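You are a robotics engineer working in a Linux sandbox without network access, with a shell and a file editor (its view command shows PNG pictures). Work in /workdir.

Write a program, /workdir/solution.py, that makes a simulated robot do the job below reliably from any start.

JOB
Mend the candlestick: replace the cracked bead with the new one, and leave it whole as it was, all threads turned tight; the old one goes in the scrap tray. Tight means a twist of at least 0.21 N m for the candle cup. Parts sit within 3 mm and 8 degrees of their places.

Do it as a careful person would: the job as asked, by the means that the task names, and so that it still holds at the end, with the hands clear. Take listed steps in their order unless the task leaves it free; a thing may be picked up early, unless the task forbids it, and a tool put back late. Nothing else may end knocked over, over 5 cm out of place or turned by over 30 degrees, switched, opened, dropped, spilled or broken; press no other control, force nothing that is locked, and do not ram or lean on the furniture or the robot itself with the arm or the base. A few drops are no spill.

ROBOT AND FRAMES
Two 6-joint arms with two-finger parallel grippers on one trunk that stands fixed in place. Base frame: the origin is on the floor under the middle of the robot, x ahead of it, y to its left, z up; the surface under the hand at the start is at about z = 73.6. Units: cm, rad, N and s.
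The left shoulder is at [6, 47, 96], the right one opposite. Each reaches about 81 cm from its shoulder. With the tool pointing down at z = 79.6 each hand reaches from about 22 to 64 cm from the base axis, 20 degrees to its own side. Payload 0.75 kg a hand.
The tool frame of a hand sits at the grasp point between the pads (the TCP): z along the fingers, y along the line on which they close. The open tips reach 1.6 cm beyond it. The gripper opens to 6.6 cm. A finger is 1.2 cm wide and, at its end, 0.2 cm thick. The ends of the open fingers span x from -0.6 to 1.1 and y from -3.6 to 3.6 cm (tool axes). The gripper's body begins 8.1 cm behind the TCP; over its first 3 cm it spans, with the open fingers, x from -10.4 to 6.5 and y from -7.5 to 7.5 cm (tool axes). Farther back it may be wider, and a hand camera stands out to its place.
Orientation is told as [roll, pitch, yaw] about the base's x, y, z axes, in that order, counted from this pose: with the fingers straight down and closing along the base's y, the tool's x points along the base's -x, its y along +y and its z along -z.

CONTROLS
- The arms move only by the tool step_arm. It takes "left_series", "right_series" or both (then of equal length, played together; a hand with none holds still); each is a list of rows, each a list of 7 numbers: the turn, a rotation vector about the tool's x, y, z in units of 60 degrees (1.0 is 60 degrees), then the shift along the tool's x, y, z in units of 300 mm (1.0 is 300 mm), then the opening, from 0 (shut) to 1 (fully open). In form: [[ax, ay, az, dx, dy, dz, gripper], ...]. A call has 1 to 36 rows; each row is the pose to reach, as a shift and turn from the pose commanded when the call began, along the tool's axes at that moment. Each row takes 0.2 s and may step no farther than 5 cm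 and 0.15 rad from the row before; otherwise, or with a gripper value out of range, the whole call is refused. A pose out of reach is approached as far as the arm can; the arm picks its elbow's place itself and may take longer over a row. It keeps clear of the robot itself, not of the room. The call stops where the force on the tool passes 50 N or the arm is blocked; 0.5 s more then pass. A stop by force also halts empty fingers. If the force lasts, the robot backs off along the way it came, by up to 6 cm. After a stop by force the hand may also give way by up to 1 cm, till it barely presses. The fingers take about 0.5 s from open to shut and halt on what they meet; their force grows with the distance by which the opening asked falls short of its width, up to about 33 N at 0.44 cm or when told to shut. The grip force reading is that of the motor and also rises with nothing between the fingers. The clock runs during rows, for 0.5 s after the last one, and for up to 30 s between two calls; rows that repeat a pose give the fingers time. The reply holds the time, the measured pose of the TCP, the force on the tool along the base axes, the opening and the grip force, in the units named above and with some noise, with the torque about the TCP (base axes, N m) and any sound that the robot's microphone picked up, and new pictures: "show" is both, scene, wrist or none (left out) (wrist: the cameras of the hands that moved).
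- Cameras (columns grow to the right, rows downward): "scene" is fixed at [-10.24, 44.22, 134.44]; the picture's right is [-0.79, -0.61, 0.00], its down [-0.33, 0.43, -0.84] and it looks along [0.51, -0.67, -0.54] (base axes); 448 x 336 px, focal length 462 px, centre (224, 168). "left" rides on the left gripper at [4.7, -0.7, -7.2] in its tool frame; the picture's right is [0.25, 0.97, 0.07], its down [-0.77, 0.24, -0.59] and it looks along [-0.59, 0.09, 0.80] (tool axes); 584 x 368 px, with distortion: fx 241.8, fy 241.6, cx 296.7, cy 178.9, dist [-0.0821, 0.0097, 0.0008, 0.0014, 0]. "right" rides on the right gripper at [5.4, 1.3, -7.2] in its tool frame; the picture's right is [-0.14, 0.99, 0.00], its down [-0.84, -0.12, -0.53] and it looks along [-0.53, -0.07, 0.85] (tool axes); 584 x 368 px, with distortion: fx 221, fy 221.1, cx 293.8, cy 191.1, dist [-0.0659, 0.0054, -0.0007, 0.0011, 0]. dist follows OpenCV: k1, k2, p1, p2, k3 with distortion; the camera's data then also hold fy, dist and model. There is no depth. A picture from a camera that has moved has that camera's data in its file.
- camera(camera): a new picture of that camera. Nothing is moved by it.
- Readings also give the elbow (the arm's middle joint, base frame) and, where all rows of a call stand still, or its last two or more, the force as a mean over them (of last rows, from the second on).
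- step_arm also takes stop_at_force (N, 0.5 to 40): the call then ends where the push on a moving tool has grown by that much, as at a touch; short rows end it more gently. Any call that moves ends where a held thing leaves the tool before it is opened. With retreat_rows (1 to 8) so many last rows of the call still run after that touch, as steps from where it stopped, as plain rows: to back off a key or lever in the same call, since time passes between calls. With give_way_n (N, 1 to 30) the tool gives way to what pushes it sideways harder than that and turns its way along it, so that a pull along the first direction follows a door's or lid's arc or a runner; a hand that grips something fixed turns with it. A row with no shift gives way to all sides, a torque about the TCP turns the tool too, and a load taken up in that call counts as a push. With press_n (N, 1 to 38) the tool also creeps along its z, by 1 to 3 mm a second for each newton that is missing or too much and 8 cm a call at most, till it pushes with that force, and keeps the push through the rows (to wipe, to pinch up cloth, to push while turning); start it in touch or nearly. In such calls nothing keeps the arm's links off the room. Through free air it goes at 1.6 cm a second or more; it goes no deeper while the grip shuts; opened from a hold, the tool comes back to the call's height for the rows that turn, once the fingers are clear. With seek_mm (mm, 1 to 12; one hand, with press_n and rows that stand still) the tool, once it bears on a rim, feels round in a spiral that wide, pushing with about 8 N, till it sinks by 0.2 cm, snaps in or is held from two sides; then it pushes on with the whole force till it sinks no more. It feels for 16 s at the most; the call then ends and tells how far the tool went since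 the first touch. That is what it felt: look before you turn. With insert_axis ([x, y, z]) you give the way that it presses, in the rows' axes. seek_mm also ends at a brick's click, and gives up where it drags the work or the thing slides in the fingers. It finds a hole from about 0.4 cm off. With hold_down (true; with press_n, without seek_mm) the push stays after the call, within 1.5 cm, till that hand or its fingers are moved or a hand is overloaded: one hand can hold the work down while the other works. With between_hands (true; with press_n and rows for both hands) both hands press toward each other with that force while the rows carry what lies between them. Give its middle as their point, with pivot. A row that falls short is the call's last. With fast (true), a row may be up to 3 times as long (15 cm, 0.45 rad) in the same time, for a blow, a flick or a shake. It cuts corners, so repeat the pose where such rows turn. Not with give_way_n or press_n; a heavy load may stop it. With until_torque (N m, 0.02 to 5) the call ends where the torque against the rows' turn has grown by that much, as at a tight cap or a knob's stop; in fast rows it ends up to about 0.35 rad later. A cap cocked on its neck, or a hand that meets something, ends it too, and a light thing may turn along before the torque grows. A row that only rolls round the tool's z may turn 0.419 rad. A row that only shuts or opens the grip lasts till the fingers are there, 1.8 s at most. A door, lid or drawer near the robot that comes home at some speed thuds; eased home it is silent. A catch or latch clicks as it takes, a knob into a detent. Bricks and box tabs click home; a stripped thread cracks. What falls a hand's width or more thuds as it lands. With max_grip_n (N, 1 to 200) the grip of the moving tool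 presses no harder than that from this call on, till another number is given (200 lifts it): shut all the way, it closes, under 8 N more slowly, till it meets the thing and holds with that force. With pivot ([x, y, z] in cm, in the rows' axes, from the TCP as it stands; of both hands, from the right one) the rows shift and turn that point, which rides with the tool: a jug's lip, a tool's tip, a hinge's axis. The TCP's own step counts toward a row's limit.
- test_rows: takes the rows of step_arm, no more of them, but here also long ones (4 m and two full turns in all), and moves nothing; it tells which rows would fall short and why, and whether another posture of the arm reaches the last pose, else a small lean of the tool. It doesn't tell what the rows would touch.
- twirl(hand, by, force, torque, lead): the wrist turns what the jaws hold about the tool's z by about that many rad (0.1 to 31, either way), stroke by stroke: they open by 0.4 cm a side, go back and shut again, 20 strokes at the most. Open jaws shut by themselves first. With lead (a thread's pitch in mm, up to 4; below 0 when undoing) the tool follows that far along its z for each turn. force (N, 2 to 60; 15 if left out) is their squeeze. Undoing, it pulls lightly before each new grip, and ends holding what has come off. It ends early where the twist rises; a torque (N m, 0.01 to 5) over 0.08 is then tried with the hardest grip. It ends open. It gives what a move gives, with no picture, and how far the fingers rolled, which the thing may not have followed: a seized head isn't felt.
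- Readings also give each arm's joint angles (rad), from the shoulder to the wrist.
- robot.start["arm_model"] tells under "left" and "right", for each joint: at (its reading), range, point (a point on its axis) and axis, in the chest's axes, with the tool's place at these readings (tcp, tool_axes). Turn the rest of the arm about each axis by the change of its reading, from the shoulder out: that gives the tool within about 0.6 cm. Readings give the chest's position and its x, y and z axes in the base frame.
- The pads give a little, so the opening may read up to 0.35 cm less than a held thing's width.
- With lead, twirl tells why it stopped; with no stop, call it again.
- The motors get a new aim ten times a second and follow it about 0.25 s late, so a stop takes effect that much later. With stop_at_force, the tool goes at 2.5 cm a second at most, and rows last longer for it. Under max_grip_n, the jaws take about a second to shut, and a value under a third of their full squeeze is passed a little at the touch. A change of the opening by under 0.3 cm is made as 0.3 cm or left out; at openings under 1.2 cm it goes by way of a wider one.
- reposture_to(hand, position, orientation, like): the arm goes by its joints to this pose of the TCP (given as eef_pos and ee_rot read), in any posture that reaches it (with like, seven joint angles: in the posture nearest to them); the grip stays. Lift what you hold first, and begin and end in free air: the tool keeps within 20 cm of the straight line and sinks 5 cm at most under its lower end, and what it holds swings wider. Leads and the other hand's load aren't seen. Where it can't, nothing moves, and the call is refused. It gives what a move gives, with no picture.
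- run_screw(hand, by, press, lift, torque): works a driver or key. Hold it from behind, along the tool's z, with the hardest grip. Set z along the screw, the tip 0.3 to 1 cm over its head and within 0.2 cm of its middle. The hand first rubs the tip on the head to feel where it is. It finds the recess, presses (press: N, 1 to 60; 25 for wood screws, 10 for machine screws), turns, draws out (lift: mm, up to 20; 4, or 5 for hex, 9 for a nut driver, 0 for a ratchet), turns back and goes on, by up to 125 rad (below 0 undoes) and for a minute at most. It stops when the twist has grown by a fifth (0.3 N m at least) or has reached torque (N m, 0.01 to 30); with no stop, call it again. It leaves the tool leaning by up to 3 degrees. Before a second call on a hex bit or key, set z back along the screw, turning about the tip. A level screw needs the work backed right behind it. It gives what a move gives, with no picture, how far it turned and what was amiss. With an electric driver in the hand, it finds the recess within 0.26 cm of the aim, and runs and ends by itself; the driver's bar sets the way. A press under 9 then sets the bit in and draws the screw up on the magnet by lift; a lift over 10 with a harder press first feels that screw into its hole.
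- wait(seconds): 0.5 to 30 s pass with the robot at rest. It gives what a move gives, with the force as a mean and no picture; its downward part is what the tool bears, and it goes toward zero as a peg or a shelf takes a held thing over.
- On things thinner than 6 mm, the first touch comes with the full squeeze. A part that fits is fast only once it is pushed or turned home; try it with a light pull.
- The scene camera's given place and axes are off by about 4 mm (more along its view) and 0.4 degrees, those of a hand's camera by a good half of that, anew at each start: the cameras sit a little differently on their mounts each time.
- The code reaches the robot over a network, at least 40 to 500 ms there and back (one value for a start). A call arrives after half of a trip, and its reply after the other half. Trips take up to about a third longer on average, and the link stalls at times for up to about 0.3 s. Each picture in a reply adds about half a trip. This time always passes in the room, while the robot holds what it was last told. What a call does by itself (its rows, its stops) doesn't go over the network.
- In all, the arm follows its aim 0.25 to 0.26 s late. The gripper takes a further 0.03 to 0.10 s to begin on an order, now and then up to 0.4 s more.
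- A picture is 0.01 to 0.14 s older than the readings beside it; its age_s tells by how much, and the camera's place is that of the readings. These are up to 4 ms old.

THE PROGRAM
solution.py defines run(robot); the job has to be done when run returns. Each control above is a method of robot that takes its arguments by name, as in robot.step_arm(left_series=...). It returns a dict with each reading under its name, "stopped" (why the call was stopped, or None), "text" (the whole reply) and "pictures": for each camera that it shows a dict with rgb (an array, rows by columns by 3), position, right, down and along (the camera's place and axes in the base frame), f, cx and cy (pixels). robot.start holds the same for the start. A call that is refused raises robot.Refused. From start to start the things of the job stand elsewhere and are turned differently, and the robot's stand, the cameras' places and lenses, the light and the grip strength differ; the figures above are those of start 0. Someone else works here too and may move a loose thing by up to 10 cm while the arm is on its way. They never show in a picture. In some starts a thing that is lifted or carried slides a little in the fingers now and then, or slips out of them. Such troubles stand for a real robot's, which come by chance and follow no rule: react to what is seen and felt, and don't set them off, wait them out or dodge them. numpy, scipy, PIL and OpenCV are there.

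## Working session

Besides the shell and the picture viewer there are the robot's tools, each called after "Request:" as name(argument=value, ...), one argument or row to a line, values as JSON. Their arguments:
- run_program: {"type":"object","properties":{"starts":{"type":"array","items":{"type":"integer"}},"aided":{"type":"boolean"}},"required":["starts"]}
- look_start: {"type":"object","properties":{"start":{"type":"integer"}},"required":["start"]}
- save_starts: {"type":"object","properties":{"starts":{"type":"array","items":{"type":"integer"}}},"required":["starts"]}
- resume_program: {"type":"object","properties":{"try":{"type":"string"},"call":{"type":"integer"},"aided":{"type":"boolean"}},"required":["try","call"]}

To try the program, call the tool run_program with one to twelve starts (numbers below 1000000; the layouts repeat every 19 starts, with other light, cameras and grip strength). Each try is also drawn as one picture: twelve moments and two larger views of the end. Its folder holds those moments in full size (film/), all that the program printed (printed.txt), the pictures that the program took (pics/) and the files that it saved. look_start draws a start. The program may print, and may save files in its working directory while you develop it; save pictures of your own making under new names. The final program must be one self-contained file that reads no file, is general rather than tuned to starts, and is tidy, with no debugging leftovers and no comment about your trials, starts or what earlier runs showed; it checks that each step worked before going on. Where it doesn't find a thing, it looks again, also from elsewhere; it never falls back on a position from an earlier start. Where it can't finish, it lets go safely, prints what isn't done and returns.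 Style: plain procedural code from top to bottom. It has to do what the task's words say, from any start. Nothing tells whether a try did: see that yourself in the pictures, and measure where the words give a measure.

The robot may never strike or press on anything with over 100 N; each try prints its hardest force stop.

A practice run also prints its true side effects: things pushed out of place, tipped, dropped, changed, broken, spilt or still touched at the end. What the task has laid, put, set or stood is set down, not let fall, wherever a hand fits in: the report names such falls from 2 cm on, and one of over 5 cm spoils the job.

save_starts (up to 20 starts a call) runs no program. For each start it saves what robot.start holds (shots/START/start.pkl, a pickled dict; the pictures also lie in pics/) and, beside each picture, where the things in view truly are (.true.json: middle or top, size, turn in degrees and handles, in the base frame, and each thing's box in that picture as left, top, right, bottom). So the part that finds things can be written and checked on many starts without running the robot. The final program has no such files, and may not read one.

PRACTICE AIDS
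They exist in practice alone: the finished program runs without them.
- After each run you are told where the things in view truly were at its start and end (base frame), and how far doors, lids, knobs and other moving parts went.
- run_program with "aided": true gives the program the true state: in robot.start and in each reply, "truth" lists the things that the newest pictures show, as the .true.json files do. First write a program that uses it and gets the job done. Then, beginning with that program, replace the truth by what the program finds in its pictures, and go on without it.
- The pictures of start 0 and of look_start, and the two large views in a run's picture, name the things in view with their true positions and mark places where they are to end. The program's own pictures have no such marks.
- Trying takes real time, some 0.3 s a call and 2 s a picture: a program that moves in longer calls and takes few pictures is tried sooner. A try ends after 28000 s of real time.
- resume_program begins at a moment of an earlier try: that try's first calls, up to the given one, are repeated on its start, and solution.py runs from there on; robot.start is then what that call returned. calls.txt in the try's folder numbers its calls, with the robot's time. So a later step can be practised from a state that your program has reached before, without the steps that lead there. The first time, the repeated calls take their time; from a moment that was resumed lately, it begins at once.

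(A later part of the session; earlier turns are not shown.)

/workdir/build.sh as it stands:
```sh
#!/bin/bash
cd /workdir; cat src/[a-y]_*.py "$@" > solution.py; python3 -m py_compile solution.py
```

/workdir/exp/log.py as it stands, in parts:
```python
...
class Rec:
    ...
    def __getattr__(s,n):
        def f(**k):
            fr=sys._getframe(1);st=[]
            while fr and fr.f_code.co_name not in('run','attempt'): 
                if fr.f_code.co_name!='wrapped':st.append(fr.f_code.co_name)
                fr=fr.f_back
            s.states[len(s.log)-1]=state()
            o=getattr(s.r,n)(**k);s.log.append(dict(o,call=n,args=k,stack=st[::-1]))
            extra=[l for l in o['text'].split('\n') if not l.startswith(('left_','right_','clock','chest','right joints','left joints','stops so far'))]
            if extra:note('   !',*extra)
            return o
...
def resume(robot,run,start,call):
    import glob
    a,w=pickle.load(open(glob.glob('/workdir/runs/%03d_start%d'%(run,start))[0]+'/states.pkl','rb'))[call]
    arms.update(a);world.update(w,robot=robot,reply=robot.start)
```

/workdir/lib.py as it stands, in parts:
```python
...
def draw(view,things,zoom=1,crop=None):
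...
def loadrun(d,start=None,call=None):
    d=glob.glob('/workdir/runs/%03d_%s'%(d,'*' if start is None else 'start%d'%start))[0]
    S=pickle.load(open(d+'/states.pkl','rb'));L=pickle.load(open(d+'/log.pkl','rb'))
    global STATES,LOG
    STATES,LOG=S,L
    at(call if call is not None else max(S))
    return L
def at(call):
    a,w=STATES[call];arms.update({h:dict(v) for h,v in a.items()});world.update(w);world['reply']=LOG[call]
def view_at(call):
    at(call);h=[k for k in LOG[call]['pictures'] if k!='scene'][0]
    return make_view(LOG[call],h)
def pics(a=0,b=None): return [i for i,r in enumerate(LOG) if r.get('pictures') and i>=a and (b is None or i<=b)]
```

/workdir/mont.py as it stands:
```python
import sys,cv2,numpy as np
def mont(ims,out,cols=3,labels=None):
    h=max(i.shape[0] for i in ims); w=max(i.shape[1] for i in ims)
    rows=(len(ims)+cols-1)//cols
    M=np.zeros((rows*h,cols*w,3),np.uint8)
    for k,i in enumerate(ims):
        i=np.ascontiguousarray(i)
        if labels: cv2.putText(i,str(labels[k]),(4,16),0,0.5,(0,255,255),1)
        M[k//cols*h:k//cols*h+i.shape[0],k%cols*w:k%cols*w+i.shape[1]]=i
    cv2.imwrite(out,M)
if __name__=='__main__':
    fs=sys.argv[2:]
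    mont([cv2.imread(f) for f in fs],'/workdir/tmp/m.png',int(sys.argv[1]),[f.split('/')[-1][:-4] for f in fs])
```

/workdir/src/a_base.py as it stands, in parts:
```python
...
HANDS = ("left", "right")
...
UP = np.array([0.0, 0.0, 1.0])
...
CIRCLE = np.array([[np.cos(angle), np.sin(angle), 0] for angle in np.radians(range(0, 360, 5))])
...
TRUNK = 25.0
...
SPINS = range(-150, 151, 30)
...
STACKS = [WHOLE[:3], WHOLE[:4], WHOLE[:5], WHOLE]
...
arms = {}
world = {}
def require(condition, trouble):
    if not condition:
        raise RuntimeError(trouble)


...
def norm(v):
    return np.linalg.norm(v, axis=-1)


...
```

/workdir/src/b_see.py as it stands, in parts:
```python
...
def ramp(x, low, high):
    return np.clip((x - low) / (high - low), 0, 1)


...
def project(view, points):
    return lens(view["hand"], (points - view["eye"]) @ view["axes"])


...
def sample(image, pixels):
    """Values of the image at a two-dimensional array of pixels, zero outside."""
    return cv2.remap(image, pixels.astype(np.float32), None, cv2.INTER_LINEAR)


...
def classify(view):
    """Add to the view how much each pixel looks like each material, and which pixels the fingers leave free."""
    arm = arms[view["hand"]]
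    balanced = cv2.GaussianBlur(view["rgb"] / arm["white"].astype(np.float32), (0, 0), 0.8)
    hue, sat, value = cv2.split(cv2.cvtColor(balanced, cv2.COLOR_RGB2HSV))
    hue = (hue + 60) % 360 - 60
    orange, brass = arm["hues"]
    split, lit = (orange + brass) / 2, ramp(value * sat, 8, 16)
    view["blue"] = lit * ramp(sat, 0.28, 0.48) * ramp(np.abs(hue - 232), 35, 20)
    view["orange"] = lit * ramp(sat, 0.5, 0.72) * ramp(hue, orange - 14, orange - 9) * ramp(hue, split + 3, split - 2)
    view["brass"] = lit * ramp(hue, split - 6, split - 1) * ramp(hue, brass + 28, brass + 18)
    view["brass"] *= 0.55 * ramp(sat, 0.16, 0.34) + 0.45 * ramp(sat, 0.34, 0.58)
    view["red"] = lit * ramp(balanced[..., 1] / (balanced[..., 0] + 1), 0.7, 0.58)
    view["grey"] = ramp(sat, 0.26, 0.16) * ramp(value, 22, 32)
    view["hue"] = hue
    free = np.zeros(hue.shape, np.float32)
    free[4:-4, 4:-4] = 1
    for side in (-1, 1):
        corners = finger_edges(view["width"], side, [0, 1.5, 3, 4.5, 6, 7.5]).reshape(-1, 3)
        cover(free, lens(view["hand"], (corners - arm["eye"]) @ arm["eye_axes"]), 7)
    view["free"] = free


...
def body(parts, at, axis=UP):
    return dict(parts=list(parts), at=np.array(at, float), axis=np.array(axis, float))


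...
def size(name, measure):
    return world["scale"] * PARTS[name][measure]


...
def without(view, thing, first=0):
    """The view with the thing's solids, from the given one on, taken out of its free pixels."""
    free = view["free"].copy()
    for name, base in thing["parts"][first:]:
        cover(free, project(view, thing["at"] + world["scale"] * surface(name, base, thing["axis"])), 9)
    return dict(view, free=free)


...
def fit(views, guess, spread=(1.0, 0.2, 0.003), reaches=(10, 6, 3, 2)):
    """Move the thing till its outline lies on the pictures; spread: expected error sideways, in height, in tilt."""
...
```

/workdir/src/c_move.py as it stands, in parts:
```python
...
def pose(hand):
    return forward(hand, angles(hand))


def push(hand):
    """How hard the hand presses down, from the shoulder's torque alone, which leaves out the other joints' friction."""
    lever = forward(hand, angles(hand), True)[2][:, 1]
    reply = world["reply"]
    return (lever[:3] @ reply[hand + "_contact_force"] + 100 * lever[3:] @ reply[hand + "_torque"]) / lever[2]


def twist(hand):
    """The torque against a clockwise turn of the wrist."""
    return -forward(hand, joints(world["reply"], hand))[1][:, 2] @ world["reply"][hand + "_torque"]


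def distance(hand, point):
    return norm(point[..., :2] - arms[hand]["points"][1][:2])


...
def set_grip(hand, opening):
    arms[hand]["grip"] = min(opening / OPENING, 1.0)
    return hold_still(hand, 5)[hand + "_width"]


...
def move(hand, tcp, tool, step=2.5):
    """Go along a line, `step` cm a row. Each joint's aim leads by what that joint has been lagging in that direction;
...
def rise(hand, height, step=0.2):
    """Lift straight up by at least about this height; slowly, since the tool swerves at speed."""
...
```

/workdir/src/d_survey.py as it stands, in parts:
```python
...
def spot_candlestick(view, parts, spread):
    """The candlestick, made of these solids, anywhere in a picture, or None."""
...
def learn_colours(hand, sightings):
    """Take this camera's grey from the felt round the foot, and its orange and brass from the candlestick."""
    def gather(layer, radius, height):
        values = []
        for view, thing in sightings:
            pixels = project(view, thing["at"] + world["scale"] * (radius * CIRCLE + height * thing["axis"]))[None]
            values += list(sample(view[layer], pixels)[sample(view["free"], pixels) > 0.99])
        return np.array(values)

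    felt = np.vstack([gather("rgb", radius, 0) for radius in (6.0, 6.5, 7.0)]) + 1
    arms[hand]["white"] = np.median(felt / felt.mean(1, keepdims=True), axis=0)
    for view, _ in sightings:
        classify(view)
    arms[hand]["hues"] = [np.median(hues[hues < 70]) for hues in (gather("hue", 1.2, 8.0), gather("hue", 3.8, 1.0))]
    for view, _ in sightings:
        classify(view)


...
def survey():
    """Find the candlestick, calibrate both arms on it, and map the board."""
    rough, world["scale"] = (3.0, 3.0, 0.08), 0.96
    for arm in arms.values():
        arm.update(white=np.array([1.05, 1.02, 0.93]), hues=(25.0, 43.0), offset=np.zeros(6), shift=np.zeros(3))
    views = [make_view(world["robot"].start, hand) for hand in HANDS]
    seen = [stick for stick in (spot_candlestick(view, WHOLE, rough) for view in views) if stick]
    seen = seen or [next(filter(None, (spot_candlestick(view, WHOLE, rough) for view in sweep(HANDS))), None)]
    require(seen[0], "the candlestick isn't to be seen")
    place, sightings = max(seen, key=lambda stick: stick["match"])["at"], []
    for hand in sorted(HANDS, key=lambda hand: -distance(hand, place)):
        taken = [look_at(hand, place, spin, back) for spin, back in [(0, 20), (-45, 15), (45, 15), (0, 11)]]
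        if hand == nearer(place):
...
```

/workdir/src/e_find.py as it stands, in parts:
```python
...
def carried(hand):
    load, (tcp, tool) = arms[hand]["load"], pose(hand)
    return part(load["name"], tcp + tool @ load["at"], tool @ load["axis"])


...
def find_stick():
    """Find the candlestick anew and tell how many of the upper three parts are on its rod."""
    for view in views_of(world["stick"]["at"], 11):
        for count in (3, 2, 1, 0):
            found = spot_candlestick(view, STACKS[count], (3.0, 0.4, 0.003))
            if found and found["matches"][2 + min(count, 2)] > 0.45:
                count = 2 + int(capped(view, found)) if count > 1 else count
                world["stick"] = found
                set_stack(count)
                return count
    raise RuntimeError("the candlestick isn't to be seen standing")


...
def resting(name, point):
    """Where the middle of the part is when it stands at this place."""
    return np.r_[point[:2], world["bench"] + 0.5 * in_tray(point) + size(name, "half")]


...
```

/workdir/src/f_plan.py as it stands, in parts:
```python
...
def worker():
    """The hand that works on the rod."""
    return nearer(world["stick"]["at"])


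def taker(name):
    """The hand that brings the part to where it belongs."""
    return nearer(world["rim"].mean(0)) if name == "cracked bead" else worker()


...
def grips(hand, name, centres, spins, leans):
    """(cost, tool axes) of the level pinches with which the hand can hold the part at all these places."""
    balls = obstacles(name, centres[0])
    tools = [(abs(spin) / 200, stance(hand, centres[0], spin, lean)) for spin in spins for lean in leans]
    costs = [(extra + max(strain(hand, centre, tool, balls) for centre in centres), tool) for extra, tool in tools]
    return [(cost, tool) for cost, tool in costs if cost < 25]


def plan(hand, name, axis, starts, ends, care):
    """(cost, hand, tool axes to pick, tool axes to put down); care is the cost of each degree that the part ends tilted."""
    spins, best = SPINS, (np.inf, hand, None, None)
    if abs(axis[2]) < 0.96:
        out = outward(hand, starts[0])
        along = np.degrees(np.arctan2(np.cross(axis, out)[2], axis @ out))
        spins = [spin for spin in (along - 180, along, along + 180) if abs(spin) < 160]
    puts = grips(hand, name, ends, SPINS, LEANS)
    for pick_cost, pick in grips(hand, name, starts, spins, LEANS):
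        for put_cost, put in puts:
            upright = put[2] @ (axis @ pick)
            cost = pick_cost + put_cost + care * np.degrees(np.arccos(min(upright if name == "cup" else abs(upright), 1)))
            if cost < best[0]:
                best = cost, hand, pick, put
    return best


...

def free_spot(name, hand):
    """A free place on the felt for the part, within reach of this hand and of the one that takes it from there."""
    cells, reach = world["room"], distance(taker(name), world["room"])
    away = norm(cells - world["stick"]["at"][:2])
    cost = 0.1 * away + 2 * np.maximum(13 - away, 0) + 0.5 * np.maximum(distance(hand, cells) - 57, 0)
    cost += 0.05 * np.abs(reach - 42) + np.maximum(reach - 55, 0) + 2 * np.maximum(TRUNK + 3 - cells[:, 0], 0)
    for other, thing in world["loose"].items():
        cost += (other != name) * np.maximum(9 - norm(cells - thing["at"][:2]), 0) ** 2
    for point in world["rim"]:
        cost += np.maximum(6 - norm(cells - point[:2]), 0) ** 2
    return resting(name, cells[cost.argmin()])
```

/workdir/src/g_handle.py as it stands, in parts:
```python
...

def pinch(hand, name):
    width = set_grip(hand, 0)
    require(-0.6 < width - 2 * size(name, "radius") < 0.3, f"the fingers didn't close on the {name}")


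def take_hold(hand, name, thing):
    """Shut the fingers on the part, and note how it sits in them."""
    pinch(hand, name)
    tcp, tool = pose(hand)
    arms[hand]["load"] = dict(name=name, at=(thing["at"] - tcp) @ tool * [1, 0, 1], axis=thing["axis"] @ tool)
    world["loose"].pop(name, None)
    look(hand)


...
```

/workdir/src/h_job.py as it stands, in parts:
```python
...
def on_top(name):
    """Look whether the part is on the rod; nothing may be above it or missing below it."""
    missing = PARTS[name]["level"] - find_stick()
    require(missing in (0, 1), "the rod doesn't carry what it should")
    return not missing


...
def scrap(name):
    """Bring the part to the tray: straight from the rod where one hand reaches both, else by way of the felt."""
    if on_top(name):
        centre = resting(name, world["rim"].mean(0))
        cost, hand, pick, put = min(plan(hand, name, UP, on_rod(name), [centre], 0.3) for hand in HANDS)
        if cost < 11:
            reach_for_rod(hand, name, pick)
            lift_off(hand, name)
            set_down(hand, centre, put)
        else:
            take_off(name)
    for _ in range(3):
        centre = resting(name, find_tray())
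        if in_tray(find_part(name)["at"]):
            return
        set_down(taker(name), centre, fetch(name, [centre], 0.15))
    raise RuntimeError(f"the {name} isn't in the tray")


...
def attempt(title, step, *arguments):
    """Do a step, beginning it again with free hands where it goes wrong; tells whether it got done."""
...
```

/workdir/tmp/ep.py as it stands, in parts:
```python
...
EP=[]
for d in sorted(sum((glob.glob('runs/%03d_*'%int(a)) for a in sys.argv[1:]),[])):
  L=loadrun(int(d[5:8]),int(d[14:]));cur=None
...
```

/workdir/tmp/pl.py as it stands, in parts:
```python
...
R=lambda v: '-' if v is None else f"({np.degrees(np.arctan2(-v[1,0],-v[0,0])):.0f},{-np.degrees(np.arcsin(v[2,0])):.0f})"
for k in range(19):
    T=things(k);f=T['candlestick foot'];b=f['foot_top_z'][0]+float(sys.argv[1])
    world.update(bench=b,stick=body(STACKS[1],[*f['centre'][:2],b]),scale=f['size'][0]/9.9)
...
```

View /workdir/tmp/m.png

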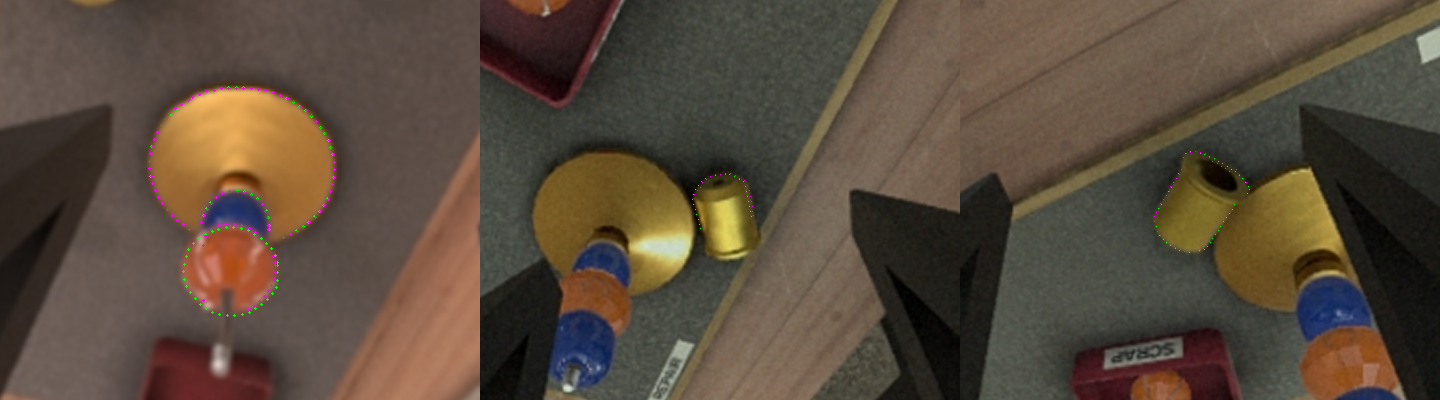

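```bash
cd /workdir && cat > tmp/a.py <<'E'
from lib import *
L=loadrun(18,31)
for i in range(270,284):
    at(i);r=L[i];tcp,tool=pose('right')
    T={t['name']:t for t in r.get('truth',[]) if 'centre' in t}
    print(i,r['stack'][2:-1][-3:-1],tcp,'tilt',tool[2,:2],'w',r['right_width'],'push %.1f'%push('right'),r['right_contact_force'],T['new bead']['centre'],T['repair board']['centre'][:2])
print(world['bench'])
E
python3 tmp/a.py; grep 'new bead' runs/018_start31/notes.txt | cut -c1-170
cat > tmp/st.py <<'E'
from lib import *
for d in sorted(sum((glob.glob('runs/%03d_*'%int(a)) for a in sys.argv[1:]),[])):
  L=loadrun(int(d[5:8]),int(d[14:]));P={};A={};S=[]
  for i in pics(1):
    if 'find_stick' not in L[i]['stack']: continue
    v=view_at(i);T=[t for t in L[i]['truth'] if 'centre' in t];f=[t for t in T if t['name']=='candlestick foot']
    if not f: continue
    n=sum(norm(np.subtract(t['centre'],f[0]['centre'])[:2])<.6 for t in T if 'bead' in t['name'] or 'cup' in t['name'])-1
    for c in (n,n+1):
        if c>3 or c<1: continue
        g=spot_candlestick(v,STACKS[c],(3.0,.4,.003))
        if c==n: P.setdefault(c,[]).append(g['matches'][2+min(c,2)] if g else -1)
        elif c<3 and g: A.setdefault(c,[]).append(g['matches'][2+c])
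        if c==n==1 and g:
            b=v['rgb']/arms[v['hand']]['white'].astype(np.float32);s=cv2.cvtColor(b,cv2.COLOR_RGB2HSV)[...,1]
            S.append(np.median(sample(s,project(v,g['at']+world['scale']*(1.2*CIRCLE+8*UP))[None])))
  print(d[5:],'present',{k:round(float(min(v)),2) for k,v in P.items()},'absent',{k:round(float(max(v)),2) for k,v in A.items()},'sat',np.round(np.median(S),2) if S else '',np.round(arms[v['hand']]['hues']),arms[v['hand']]['white'])
E
(python3 tmp/st.py 18 >tmp/o1.txt 2>&1 & python3 tmp/st.py 14 > tmp/o2.txt 2>&1; wait); cat tmp/o1.txt tmp/o2.txt
```

```text
41 find_part (new bead) -> <[36.44  2.35 75.88]  m0.93>
268 find_part (new bead) -> <[36.58  2.39 75.87]  m0.94>
268 plan (right,new bead,[ 0. -0.  1.],([36.58  2.39 75.87]),([38.42 -8.68 82.3 ],[38.42 -8.68 89.93]),5) -> (2.58,right,R(az-2,lean10),R(az50,lean10))
284 pick_up (right,new bead,R(az-2,lean10)) -> None
308 put_on (new bead) -> None
018_start20 present {np.int64(3): 0.87, np.int64(2): 0.88, np.int64(1): 0.34} absent {np.int64(2): 0.0} sat 0.6 [18. 39.] [1.13 0.97 0.89]
018_start22 present {np.int64(3): 0.65, np.int64(2): 0.88, np.int64(1): 0.74} absent {np.int64(2): 0.0, np.int64(1): 0.0} sat 0.66 [15. 38.] [1.1  1.01 0.89]
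018_start23 present {np.int64(3): 0.87, np.int64(2): 0.88, np.int64(1): 0.8} absent {np.int64(2): 0.0, np.int64(1): 0.0} sat 0.93 [27. 42.] [1.04 1.04 0.92]
018_start27 present {np.int64(3): 0.88, np.int64(2): 0.89, np.int64(1): 0.48} absent {np.int64(2): 0.0} sat 0.63 [23. 41.] [1.06 1.01 0.93]
018_start28 present {np.int64(3): 0.8, np.int64(2): 0.89, np.int64(1): 0.6} absent {np.int64(2): 0.0, np.int64(1): 0.0} sat 0.81 [21. 47.] [1.06 1.04 0.9 ]
018_start29 present {np.int64(3): 0.7, np.int64(2): 0.88, np.int64(1): 0.68} absent {np.int64(2): 0.0, np.int64(1): 0.0} sat 0.71 [18. 47.] [1.07 1.   0.93]
018_start31 present {np.int64(3): 0.86, np.int64(2): 0.85, np.int64(1): 0.79} absent {np.int64(2): 0.0, np.int64(1): 0.0} sat 0.85 [29. 45.] [1.13 1.   0.87]
018_start33 present {np.int64(3): 0.86, np.int64(2): 0.79, np.int64(1): 0.65} absent {np.int64(2): 0.0, np.int64(1): 0.0} sat 0.88 [24. 46.] [1.13 0.99 0.88]
018_start34 present {np.int64(3): 0.9, np.int64(2): 0.88, np.int64(1): 0.69} absent {np.int64(2): 0.0, np.int64(1): 0.0} sat 0.66 [20. 37.] [1.01 1.05 0.94]
018_start36 present {np.int64(3): 0.82, np.int64(2): 0.87, np.int64(1): 0.73} absent {np.int64(2): 0.0, np.int64(1): 0.0} sat 0.76 [20. 34.] [1.07 0.98 0.96]
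014_start1 present {np.int64(3): 0.76, np.int64(2): 0.72, np.int64(1): 0.67} absent {np.int64(2): 0.0, np.int64(1): 0.0} sat 0.92 [30. 42.] [1.05 1.   0.94]
014_start13 present {np.int64(3): 0.6, np.int64(2): 0.89, np.int64(1): 0.69} absent {np.int64(2): 0.0, np.int64(1): 0.0} sat 0.9 [27. 49.] [1.09 1.05 0.86]
014_start16 present {np.int64(3): 0.86, np.int64(2): 0.88, np.int64(1): 0.57} absent {np.int64(2): 0.0, np.int64(1): 0.0} sat 0.75 [17. 34.] [1.1  1.03 0.87]
014_start2 present {np.int64(3): 0.74, np.int64(2): 0.64, np.int64(1): 0.77} absent {np.int64(2): 0.0, np.int64(1): 0.0} sat 0.76 [21. 43.] [1.09 1.06 0.85]
014_start4 present {np.int64(3): 0.77, np.int64(2): 0.86, np.int64(1): 0.77} absent {np.int64(2): 0.0, np.int64(1): 0.0} sat 0.8 [17. 42.] [1.08 1.   0.92]
014_start6 present {np.int64(3): 0.61, np.int64(2): 0.88, np.int64(1): 0.66} absent {np.int64(2): 0.0, np.int64(1): 0.0} sat 0.74 [19. 39.] [1.07 1.03 0.9 ]
014_start7 present {np.int64(3): 0.59, np.int64(2): 0.77, np.int64(1): 0.68} absent {np.int64(2): 0.0, np.int64(1): 0.0} sat 0.78 [25. 43.] [1.09 1.01 0.9 ]
014_start9 present {np.int64(3): 0.76, np.int64(2): 0.85, np.int64(1): 0.76} absent {np.int64(2): 0.0, np.int64(1): 0.0} sat 0.92 [30. 46.] [1.11 1.01 0.88]Traceback (most recent call last):
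  File "/workdir/tmp/a.py", line 6, in <module>
    print(i,r['stack'][2:-1][-3:-1],tcp,'tilt',tool[2,:2],'w',r['right_width'],'push %.1f'%push('right'),r['right_contact_force'],T['new bead']['centre'],T['repair board']['centre'][:2])
                                                                                                                                                          ~^^^^^^^^^^^^^^^^
KeyError: 'repair board'
```

```bash
cd /workdir && sed -i "s/T\['repair board'\]\['centre'\]\[:2\]/T.get('repair board',{}).get('centre')/" tmp/a.py && python3 tmp/a.py
```

```text
270 ['cross_to', 'move'] [ 37.99 -42.03 103.48] tilt [-0.01  0.01] w 6.59 push -1.1 [-4.2, 0.2, -2.4] [36.3, 2.8, 75.9] None
271 ['cross_to', 'move'] [36.81  2.48 93.76] tilt [-0.17 -0.01] w 6.59 push -1.7 [-4.9, -8.5, -1.5] [36.3, 2.8, 75.9] [35.6, -10.9, 74.0]
272 ['cross_to', 'move'] [36.69  2.5  85.46] tilt [-0.17 -0.  ] w 6.59 push 1.5 [2.2, 4.9, 0.7] [36.3, 2.8, 75.9] [35.6, -10.9, 74.0]
273 ['pick_up', 'look'] [36.69  2.5  85.46] tilt [-0.17 -0.  ] w 6.59 push 1.4 [3.3, 4.6, 0.5] [36.3, 2.8, 75.9] [35.6, -10.9, 74.0]
274 ['pick_up', 'move'] [37.07  2.1  80.56] tilt [-0.17 -0.01] w 6.59 push 1.7 [1.1, 1.8, 1.3] [36.3, 2.8, 75.9] [35.6, -10.9, 74.0]
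275 ['pick_up', 'look'] [37.06  2.09 80.5 ] tilt [-0.17 -0.  ] w 6.59 push 2.1 [1.4, 2.2, 1.6] [36.3, 2.8, 75.9] [35.6, -10.9, 74.0]
276 ['pick_up', 'move'] [36.75  2.05 76.58] tilt [-0.17 -0.01] w 6.59 push -0.1 [-1.7, -3.9, 1.5] [36.3, 2.8, 75.9] [35.6, -10.9, 74.0]
277 ['pick_up', 'look'] [36.75  2.05 76.58] tilt [-0.17 -0.01] w 6.59 push -0.4 [-1.8, -3.8, 1.2] [36.3, 2.8, 75.9] [35.6, -10.9, 74.0]
278 ['pick_up', 'move'] [36.87  2.34 76.26] tilt [-0.17  0.01] w 6.59 push 5.9 [0.7, 1.6, 5.9] [36.3, 2.8, 75.9] [35.6, -10.9, 74.0]
279 ['pick_up', 'look'] [36.87  2.34 76.26] tilt [-0.17  0.01] w 6.59 push 8.1 [1.6, 3.0, 7.6] [36.3, 2.8, 75.9] [35.6, -10.9, 74.0]
280 ['pinch', 'set_grip'] [37.11  2.17 76.25] tilt [-0.18  0.01] w 3.46 push 3.0 [0.3, -2.5, 3.8] [36.3, 2.6, 76.0] [35.9, -9.6, 74.0]
281 ['take_hold', 'look'] [37.11  2.17 76.25] tilt [-0.18  0.01] w 3.46 push 2.2 [0.5, -2.2, 2.9] [36.3, 2.6, 76.0] [35.9, -9.6, 74.0]
282 ['rise', 'move'] [36.93  1.91 78.21] tilt [-0.17 -0.02] w 3.46 push -3.1 [-0.7, -1.0, -2.9] [36.1, 2.4, 77.9] [35.9, -9.6, 74.0]
283 ['rise', 'move'] [36.97  2.03 78.34] tilt [-0.17  0.  ] w 3.46 push -1.3 [2.6, 4.4, -3.0] [36.2, 2.5, 78.1] [35.9, -9.6, 74.0]
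74.47814389335498
```

```bash
cd /workdir && python3 - <<'E'
from tmp.ed import *
sub('b_see.py','''ramp(sat, 0.5, 0.72) * ramp(hue, orange - 14, orange - 9) * ramp(hue, split + 3, split - 2)
''','''ramp(hue, orange - 14, orange - 9) * ramp(hue, split + 3, split - 2)
    view["orange"] *= ramp(sat, arm["vivid"] - 0.26, arm["vivid"] - 0.06)
''')
sub('d_survey.py','hues=(25.0, 43.0), offset=np.zeros(6), shift=np.zeros(3))','hues=(25.0, 43.0), vivid=0.72,\n                   offset=np.zeros(6), shift=np.zeros(3))')
sub('b_see.py','''    view["hue"] = hue
''','''    view.update(hue=hue, sat=sat)
''')
sub('d_survey.py','''gather("hue", 3.8, 1.0))]
''','''gather("hue", 3.8, 1.0))]
    arms[hand]["vivid"] = np.clip(np.median(gather("sat", 1.2, 8.0)), 0.55, 0.78)
''')
sub('e_find.py','[2 + min(count, 2)] > 0.45','[2 + min(count, 2)] > 0.27')
fn('g_handle.py','pinch','''
def pinch(hand, name, measure="radius"):
    width = set_grip(hand, 0)
    require(-0.6 < width - 2 * size(name, measure) < 0.3, f"the fingers didn't close on the {name}")
''')
sub('g_handle.py','''    pinch(hand, name)
    tcp, tool''','''    pinch(hand, name, "half" if abs(thing["axis"] @ pose(hand)[1][:, 1]) > 0.7 else "radius")
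    tcp, tool''')
sub('g_handle.py','''    take_hold(hand, name, thing)
    rise(hand, 3.0, 0.6)''','''    for _ in range(3):
        if push(hand) > 4:  # fingertips that bear on the felt would drag the board along
            move(hand, pose(hand)[0] + 0.15 * UP, tool, 0.2)
    take_hold(hand, name, thing)
    rise(hand, 3.0, 0.6)''')
sub('f_plan.py','[spin for spin in (along - 180, along, along + 180) if abs(spin) < 160]','[spin for spin in along + np.arange(-270, 271, 90) if abs(spin) < 160]')
fn('f_plan.py','free_spot','''
def free_spot(name, hand):
    """A free place on the felt for the part, within reach of this hand and of the one that takes it from there."""
    cells, reach = world["room"], distance(taker(name), world["room"])
    away = norm(cells - world["stick"]["at"][:2])
    cost = 0.1 * away + 2 * np.maximum(13 - away, 0) + 4 * np.maximum(distance(hand, cells) - 57, 0)
    cost += 0.05 * np.abs(reach - 42) + 0.6 * np.maximum(reach - 55, 0) + 2 * np.maximum(TRUNK + 3 - cells[:, 0], 0)
    for other, thing in world["loose"].items():
        cost += (other != name) * np.maximum(9 - norm(cells - thing["at"][:2]), 0) ** 2
    for point in world["rim"]:
        cost += np.maximum(6 - norm(cells - point[:2]), 0) ** 2
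    return resting(name, cells[cost.argmin()])
''')
E
cat > tmp/a.py <<'E'
exec(open('tmp/pl.py').read().split('for k in range')[0])
L=loadrun(18,27,248);n='cracked bead';c=free_spot(n,'right');print(c,distance('right',c),distance('left',c),len(grips('right',n,[c],SPINS,[0])))
im=np.full((600,880,3),255,np.uint8);P=lambda p:(int((44-p[1])*10),int((72-p[0])*10))
for g in world['room']:cv2.circle(im,P(g),2,(190,190,190),-1)
for t in [*world['loose'].values(),world['stick']]:cv2.circle(im,P(t['at']),18,(0,0,200),2)
for g in world['rim']:cv2.circle(im,P(g),2,(0,0,200),-1)
cv2.circle(im,P(world['stick']['at']),130,(0,200,200),1);cv2.circle(im,P(c),18,(0,200,0),2)
for s in(1,-1):cv2.circle(im,P((6,47*s)),570,(255,0,0))
cv2.imwrite('tmp/m.png',im)
L=loadrun(18,34,413);n='cup';t=world['loose'][n]
for h in HANDS:
    p=plan(h,n,t['axis'],[t['at']],[free_spot(n,h)],.5);print(p[0],R(p[2]),R(p[3]))
E
python3 tmp/a.py
```

```text
[ 56.4  -17.6   75.78] 58.34970865394275 81.91293243438426 11
inf - -
61.274912129063445 (-145,-20) (-14,-0)
```

View /workdir/tmp/m.png

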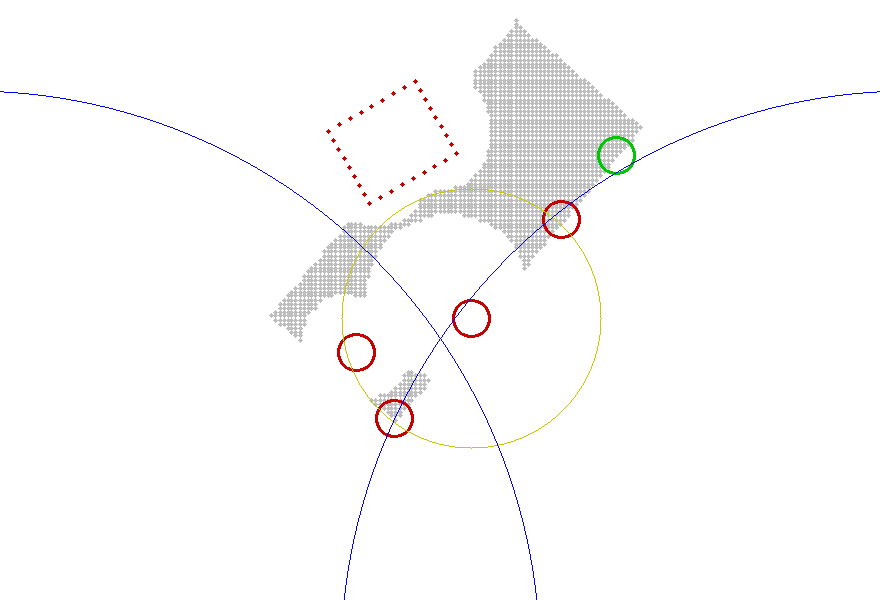

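```bash
cd /workdir && python3 - <<'E'
from tmp.ed import *
sub('h_job.py','''        if cost < 11:
''','''        if cost < (14 if distance(taker(name), free_spot(name, worker())) < 60 else 60):
''')
E
cat > exp/g1.py <<'E'


def trial(robot):
    resume(robot,18,34,394)
    for a in arms.values(): a['vivid']=.7
    print(attempt("screw",screw_on,"cup"))
    attempt("w",withdraw)
E
./build.sh exp/log.py exp/g1.py
```

```text
(no output)
```

Request:
resume_program(
  try="018_start34",
  call=394,
  aided=true,
)

```text
start 34: the program ran to its end; ended at 1354 s after 242 calls; force stops 0; side effects: none; picture: runs/019_start34/film.png
truly, at the start (base frame, cm): candlestick foot middle [38.8, -4.7, 80.7], turned -86.0 degrees; brass spacer middle [38.8, -4.7, 77.3], turned -86.0 degrees; large blue bead middle [38.8, -4.7, 79.2], turned -86.0 degrees; new bead middle [40.3, 6.6, 75.4], turned -78.0 degrees; large blue bead middle [38.8, -4.7, 85.1], turned -86.0 degrees; candle cup middle [38.8, -4.7, 88.5], turned -86.0 degrees; cracked bead middle [38.8, -4.7, 82.1], turned -86.0 degrees; scrap tray top [45.7, -17.1, 74.2], turned -101.0 degrees; label middle [39.1, 19.6, 78.0], turned -91.0 degrees; label feeder middle [45.3, 19.5, 77.9], turned -91.0 degrees; scrap tray middle [45.7, -17.1, 75.2], turned -101.0 degrees; repair board middle [41.9, -11.6, 73.4], turned -89.0 degrees
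truly, at the end (base frame, cm): candlestick foot middle [38.8, -4.6, 80.7], turned -86.0 degrees; brass spacer middle [38.8, -4.6, 77.3], turned -86.0 degrees; large blue bead middle [38.8, -4.6, 79.2], turned -86.0 degrees; new bead middle [38.8, -4.6, 82.1], turned -157.0 degrees; large blue bead middle [38.9, -4.6, 85.1], turned -87.0 degrees; cracked bead middle [45.8, -17.0, 75.8], turned -131.0 degrees; scrap tray top [45.8, -17.0, 74.2], turned -101.0 degrees; mailer right outer wall middle [41.3, 39.6, 73.1], turned to -0.0 degrees (shut 90.0, open 0.0); mailer right front ear middle [34.1, 37.0, 73.1], turned to -0.0 degrees (shut 90.0, open 0.0); mailer right wall top middle [42.6, 37.0, 73.1], turned to -0.0 degrees (shut 90.0, open 0.0); mailer middle [36.3, 49.8, 73.1], turned -64.0 degrees; mailer front wall middle [29.4, 46.4, 73.1], turned to 0.0 degrees (shut 90.0, open 0.0); mailer right inner wall middle [43.8, 34.4, 73.1], turned to -0.0 degrees (shut 90.0, open 0.0); mailer right back ear middle [47.8, 43.6, 73.1], turned to 0.0 degrees (shut 90.0, open 0.0); mailer back wall middle [43.4, 53.2, 73.1], turned to -0.0 degrees (shut 90.0, open 0.0); label middle [39.1, 19.6, 78.0], turned -91.0 degrees
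truly, parts that move: mailer right front ear turns from 90 (shut) to 0 (open) degrees: -0 at the start, -0 to -0 on the way, -0 at the end; mailer right inner wall turns from 90 (shut) to 0 (open) degrees: -0 at the start, -0 to -0 on the way, -0 at the end; mailer right wall top turns from 90 (shut) to 0 (open) degrees: -0 at the start, -0 to -0 on the way, -0 at the end; mailer right outer wall turns from 90 (shut) to 0 (open) degrees: -0 at the start, -0 to -0 on the way, -0 at the end; mailer front wall turns from 90 (shut) to 0 (open) degrees: 0 at the start, 0 to 0 on the way, 0 at the end; mailer right back ear turns from 90 (shut) to 0 (open) degrees: 0 at the start, 0 to 0 on the way, 0 at the end; mailer back wall turns from 90 (shut) to 0 (open) degrees: -0 at the start, -0 to -0 on the way, -0 at the end
Trying to screw: no hand gets at the cup.
Trying to screw: the cup isn't where it lay.
True
real 458 cpu 8
```

```bash
cd /workdir && cut -c1-190 runs/019_start34/notes.txt; cat > tmp/tp.py <<'E'
from lib import *
L=loadrun(int(sys.argv[1]),int(sys.argv[2]));name=sys.argv[3];last=None
a,b=(int(v) for v in sys.argv[4:6]) if len(sys.argv)>4 else (1,len(L))
for i in range(a,b):
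    T=[t for t in L[i].get('truth',[]) if name in t['name'] and 'centre' in t]
    if not T: continue
    t=T[-1];p=np.r_[t['centre'],t['tilt']/10]
    if last is None or norm(p-last)>.8: print(i,'/'.join(L[i]['stack'][-5:-2]),t['centre'],t['tilt'],end=' | ');last=p
E
python3 tmp/tp.py 19 34 cup
```

```text
2 find_stick () -> 2
19 find_part (cup) -> <[32.82 -8.31 75.71] [ 0.11  0.27 -0.96] m0.75>
19 plan (right,cup,[ 0.11  0.27 -0.96],([32.82 -8.31 75.71]),([38.86 -4.52 88.4 ],[38.86 -4.52 90.44]),5) -> (inf,right,None,None)
19 plan (left,cup,[ 0.11  0.27 -0.96],([32.82 -8.31 75.71]),([33.2   7.2  75.77]),0.50) -> (inf,left,None,None)
19 plan (right,cup,[ 0.11  0.27 -0.96],([32.82 -8.31 75.71]),([ 35.6  -17.2   75.77]),0.50) -> (inf,right,None,None)
19 put_on FAILED no hand gets at the cup
19 screw_on FAILED no hand gets at the cup
22 find_stick () -> 2
29 find_part (cup) -> <[33.16 -8.39 75.14] [-0.54  0.82 -0.16] m0.87>
29 plan (right,cup,[-0.54  0.82 -0.16],([33.16 -8.39 75.14]),([38.85 -4.46 88.43],[38.85 -4.46 90.47]),5) -> (490.00,right,R(az-147,lean-20),R(az82,lean40))
29 plan (left,cup,[-0.54  0.82 -0.16],([33.16 -8.39 75.14]),([33.2   7.2  75.77]),0.50) -> (inf,left,None,None)
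29 plan (right,cup,[-0.54  0.82 -0.16],([33.16 -8.39 75.14]),([ 35.6  -17.2   75.77]),0.50) -> (62.36,right,R(az-147,lean-20),R(az15,lean-0))
47 pick_up (right,cup,R(az-147,lean-20)) -> None
57 lower (right,[ 35.6  -17.2   75.77],R(az15,lean-0)) -> -0.20
60 set_down (right,[ 35.6  -17.2   75.77],R(az15,lean-0)) -> None
70 find_part (cup) -> <[ 35.81 -17.39  75.14] [ 0.33 -0.93 -0.13] m0.77>
70 plan (right,cup,[ 0.33 -0.93 -0.13],([ 35.81 -17.39  75.14]),([38.85 -4.46 88.43],[38.85 -4.46 90.47]),5) -> (148.73,right,R(az-70,lean-30),R(az82,lean40))
70 plan (left,cup,[ 0.33 -0.93 -0.13],([ 35.81 -17.39  75.14]),([33.2   7.2  75.77]),0.50) -> (inf,left,None,None)
70 plan (right,cup,[ 0.33 -0.93 -0.13],([ 35.81 -17.39  75.14]),([ 35.6  -17.2   75.77]),0.50) -> (29.48,right,R(az-70,lean-30),R(az135,lean30))
83 pick_up (right,cup,R(az-70,lean-30)) -> None
93 lower (right,[ 35.6  -17.2   75.77],R(az135,lean30)) -> 0.07
96 set_down (right,[ 35.6  -17.2   75.77],R(az135,lean30)) -> None
106 find_part (cup) -> <[ 36.85 -18.01  75.76]  m0.90>
106 plan (right,cup,[-0.  0.  1.],([ 36.85 -18.01  75.76]),([38.85 -4.46 88.43],[38.85 -4.46 90.47]),5) -> (0.41,right,R(az13,lean-0),R(az52,lean-0))
112 pick_up FAILED the cup isn't where it lay
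112 put_on FAILED the cup isn't where it lay
112 screw_on FAILED the cup isn't where it lay
115 find_stick () -> 2
124 find_part (cup) -> <[ 34.67 -25.45  75.76]  m0.79>
124 plan (right,cup,[-0.  0.  1.],([ 34.67 -25.45  75.76]),([38.92 -4.44 88.45],[38.92 -4.44 90.49]),5) -> (0.37,right,R(az37,lean-0),R(az52,lean-0))
137 pick_up (right,cup,R(az37,lean-0)) -> None
150 lower (right,[38.83 -4.47 88.58],R(az52,lean-0)) -> 0.33
150 thread (right,R(az52,lean-0)) -> None
157 find_stick () -> 3
157 put_on (cup) -> None
218    ! stopped in row 36 (right hand): the torque grew by the amount asked; the commanded pose is now the measured one
235 tighten (right) -> None
241 find_stick () -> 3
241 screw_on (cup) -> None
1 travel/cross_to/move [33.1, -8.8, 75.3] 90 | 47 pick_up/rise/move [33.1, -8.9, 78.2] 90 | 48 travel/cross_to/move [33.0, -8.9, 93.1] 90 | 49 travel/cross_to/move [35.1, -16.6, 92.8] 88 | 51 travel/cross_to/move [35.5, -17.2, 87.1] 89 | 53 fetch/set_down/move [35.6, -17.3, 79.0] 89 | 55 set_down/lower/move [35.6, -17.5, 77.1] 89 | 56 set_down/lower/move [35.5, -17.4, 76.1] 89 | 59 set_down/let_go/set_grip [35.7, -17.4, 75.3] 90 | 83 pick_up/rise/move [35.8, -17.3, 78.2] 90 | 84 travel/cross_to/move [35.6, -17.4, 92.8] 90 | 85 travel/cross_to/move [35.7, -17.5, 92.9] 32 | 87 travel/cross_to/move [35.8, -17.5, 87.0] 30 | 89 fetch/set_down/move [35.6, -17.5, 78.7] 30 | 91 set_down/lower/move [35.5, -17.5, 76.9] 30 | 92 set_down/lower/move [35.9, -17.3, 76.0] 30 | 95 set_down/let_go/set_grip [36.8, -18.2, 75.8] 0 | 111 fetch/pick_up/move [34.6, -25.6, 75.8] 0 | 137 pick_up/rise/move [34.6, -25.5, 78.7] 0 | 138 travel/cross_to/move [34.6, -25.4, 92.6] 0 | 139 travel/cross_to/move [38.9, -4.7, 92.3] 1 | 141 put_on/thread/move [38.8, -4.8, 90.8] 1 | 145 put_on/thread/move [38.8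, -4.6, 89.9] 0 | 149 put_on/thread/move [38.8, -4.7, 88.9] 0 | 
```

View /workdir/runs/019_start34/film.png

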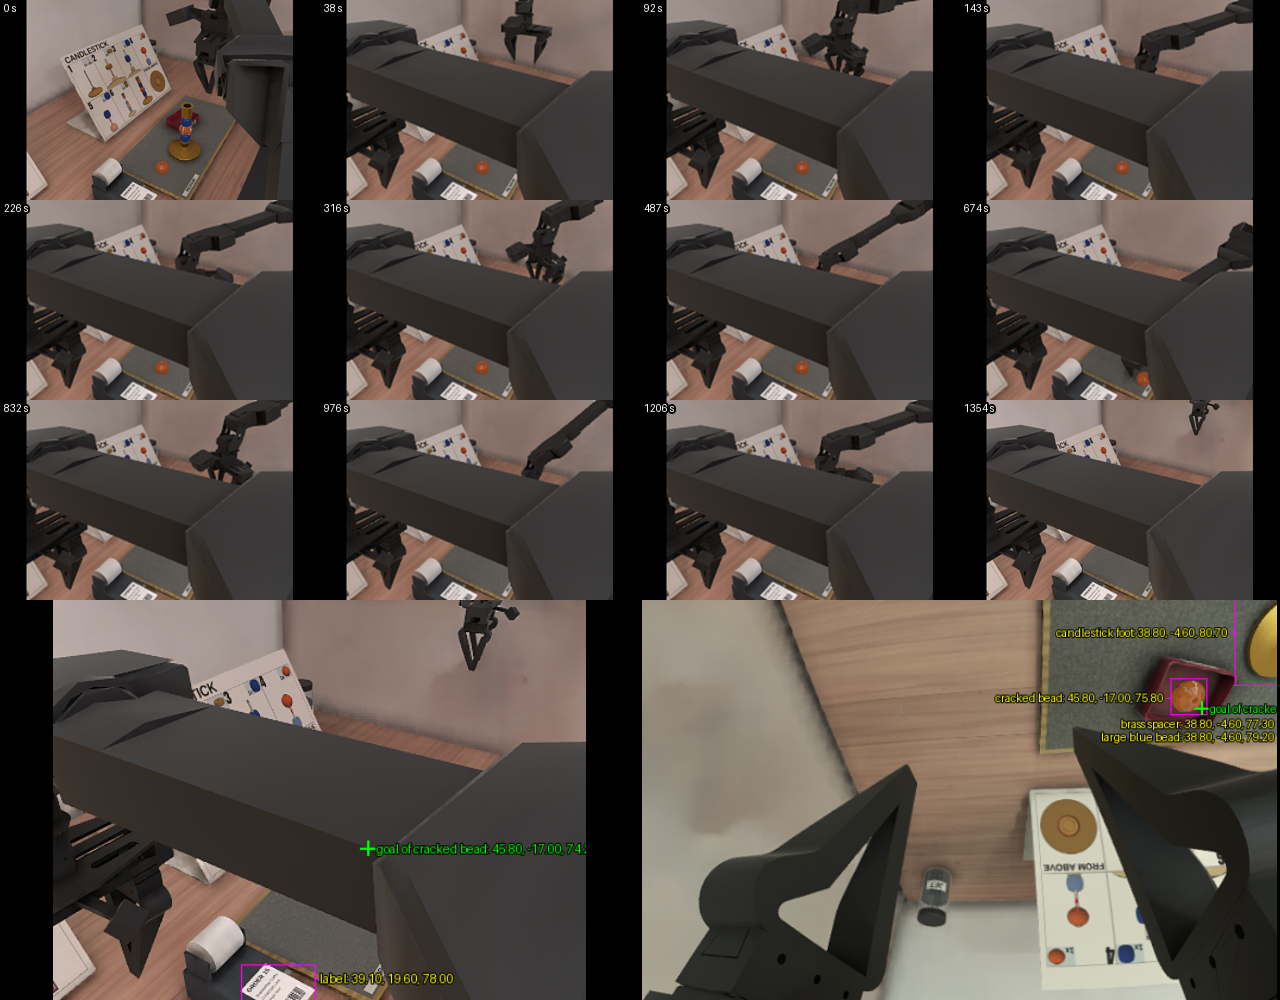

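```bash
cd /workdir && cat > tmp/tq.py <<'E'
from lib import *
for d in sorted(sum((glob.glob('runs/%03d_*'%int(a)) for a in sys.argv[1:]),[])):
  L=loadrun(int(d[5:8]),int(d[14:]));o=[];u=[];mx=0
  for i,r in enumerate(L):
    if i: mx=max(mx,*(norm(np.array(r[h+'_contact_force'])) for h in HANDS))
    if i and 'turn_cup' in r['stack']:
        at(i);h=[k for k in r['args'] if 'series' in k][0][:-7];n=len(r['args'][h+'_series'])
        (o if 'tighten' in r['stack'] else u).append(('|' if n>3 else '')+'%.0f'%(100*twist(h)));p=push(h);und=world['undone']
  print(d[5:],'un',''.join(u[:3]),' on',' '.join(o),'press %.0f undone %.1f maxF %.0f'%(p,und,mx) if u else '')
E
python3 tmp/tq.py 18 19; grep -B4 -A6 'FAILED' runs/018_start36/notes.txt | cut -c1-150
```

```text
018_start20 un |-3|-1|-3  on  press 2 undone 31.0 maxF 15
018_start22 un |-3|-2|-5  on |4 |8 |3 |2 |5 |-18 17 22 21 20 30 32 32 30 33 31 34 31 30 19 18 12 18 28 39 press 13 undone 0.8 maxF 19
018_start23 un |-7|-6|-3  on |6 |6 |3 |3 |20 17 25 25 28 30 31 36 35 press 9 undone 4.3 maxF 18
018_start27 un |-3|1|-6  on  press 16 undone 31.0 maxF 16
018_start28 un |-5|-3|-4  on |-1 |6 |4 |2 |-1 |-18 24 28 25 33 40 press 3 undone 2.4 maxF 15
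018_start29 un |1|-6|-5  on |5 |4 |7 |3 |-15 23 26 27 33 33 32 36 35 press 10 undone 6.8 maxF 16
018_start31 un |-1|-1|0  on |2 |2 |5 |-0 |3 |-18 14 16 23 20 29 30 35 press 9 undone 3.1 maxF 19
018_start33 un |-5|-1|-5  on |-0 |6 |-2 |5 |7 |-15 20 22 30 29 31 39 press 13 undone 3.9 maxF 16
018_start34 un |-5|-5|-3  on  press 4 undone 31.0 maxF 17
018_start36 un |-6|-3|-5  on |-3 |3 |-1 |1 |13 13 17 22 26 26 31 33 press 8 undone 4.4 maxF 17
019_start34 un   on |0 |3 |1 |4 |-21 24 29 36 36 
288 pick_up (right,new bead,R(az25,lean30)) -> None
289    ! head pan, tilt: [-0.024, 0.894]
290    ! head pan, tilt: [-0.024, 0.894]
291    ! head pan, tilt: [-0.024, 0.894]
291 thread FAILED the candlestick isn't where it stood
291 put_on FAILED the candlestick isn't where it stood
292    ! head pan, tilt: [-0.024, 0.894]
293    ! head pan, tilt: [-0.024, 0.894]
294    ! head pan, tilt: [-0.024, 0.894]
295    ! head pan, tilt: [-0.024, 0.894]
296    ! head pan, tilt: [-0.024, 0.894]
297    ! head pan, tilt: [-0.024, 0.894]
```

```bash
cd /workdir && sed -i "s/'stops so far'/'stops so far','head pan'/" exp/log.py && grep -v 'head pan' runs/018_start36/notes.txt | grep -A14 'FAILED the cand' | cut -c1-170 | tail -13; cat > tmp/a.py <<'E'
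from lib import *
L=loadrun(18,36);v=view_at(291);at(290);world['reply']=L[291]
print([t for t in L[291]['truth'] if t['name']=='candlestick foot'],world['stick']['at'])
w=without(v,carried('right'));g=body(world['stick']['parts'],np.r_[world['stick']['at'][:2],world['bench']]);f=fit([w],g);print(f)
cv2.imwrite('tmp/m.png',np.hstack([draw(w,[g],2,(600,500)),draw(w,[f],2,(600,500))]))
E
python3 tmp/a.py
```

```text
303 set_down (right,[ 40.8  -24.4   76.74],R(az93,lean31)) -> None
306 find_stick () -> 0
315 find_part (new bead) -> <[ 41.16 -24.41  76.66]  m0.96>
315 plan (right,new bead,[ 0. -0.  1.],([ 41.16 -24.41  76.66]),([45.25 -7.46 83.  ],[45.25 -7.46 90.54]),5) -> (2.30,right,R(az33,lean-0),R(az45,lean-0))
328 pick_up (right,new bead,R(az33,lean-0)) -> None
345 lower (right,[45.31 -7.49 83.22],R(az45,lean-0)) -> -0.06
345 thread (right,R(az45,lean-0)) -> None
352 find_stick () -> 1
352 put_on (new bead) -> None
354 find_stick () -> 1
361 find_part (blue bead) -> <[32.14 -6.52 76.51]  m0.95>
361 plan (right,blue bead,[-0. -0.  1.],([32.14 -6.52 76.51]),([45.33 -7.47 85.88],[45.33 -7.47 90.44]),5) -> (2.70,right,R(az177,lean10),R(az45,lean10))
375 pick_up (right,blue bead,R(az177,lean10)) -> NoneTraceback (most recent call last):
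  File "/workdir/tmp/a.py", line 2, in <module>
    L=loadrun(18,36);v=view_at(291);at(290);world['reply']=L[291]
                       ~~~~~~~^^^^^
  File "/workdir/lib.py", line 29, in view_at
    return make_view(LOG[call],h)
  File "<string>", line 152, in make_view
  File "<string>", line 218, in classify
KeyError: 'vivid'
```

View /workdir/tmp/m.png

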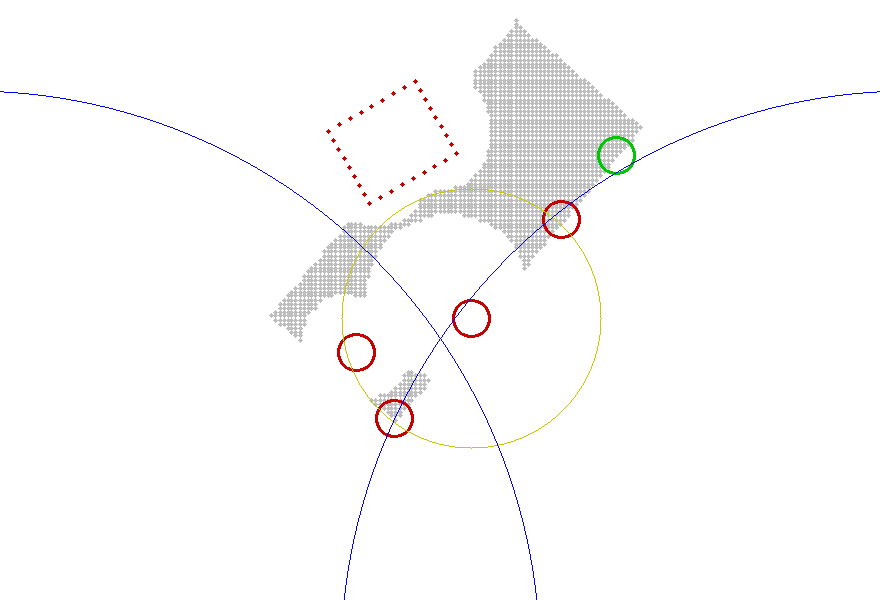

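```bash
cd /workdir && sed -i "s/arms.update({h:dict(v) for h,v in a.items()})/arms.update({h:{'vivid':.75,**v} for h,v in a.items()})/" lib.py && python3 tmp/a.py
```

```text
[{'name': 'candlestick foot', 'centre': [45.0, -6.9, 81.7], 'size': [9.2, 9.2, 12.8], 'yaw': -114.0, 'tilt': 0, 'foot_top_z': [75.3, 88.1]}] [45.34 -7.43 75.33]
{'parts': [('foot', 0.0), ('spacer', 3.5), ('blue', 5.38)], 'at': array([45.34, -7.43, 75.24]), 'axis': array([0., 0., 1.]), 'match': np.float64(0.0), 'matches': array([0., 0., 0.]), 'closeness': np.float64(0.0)}
```

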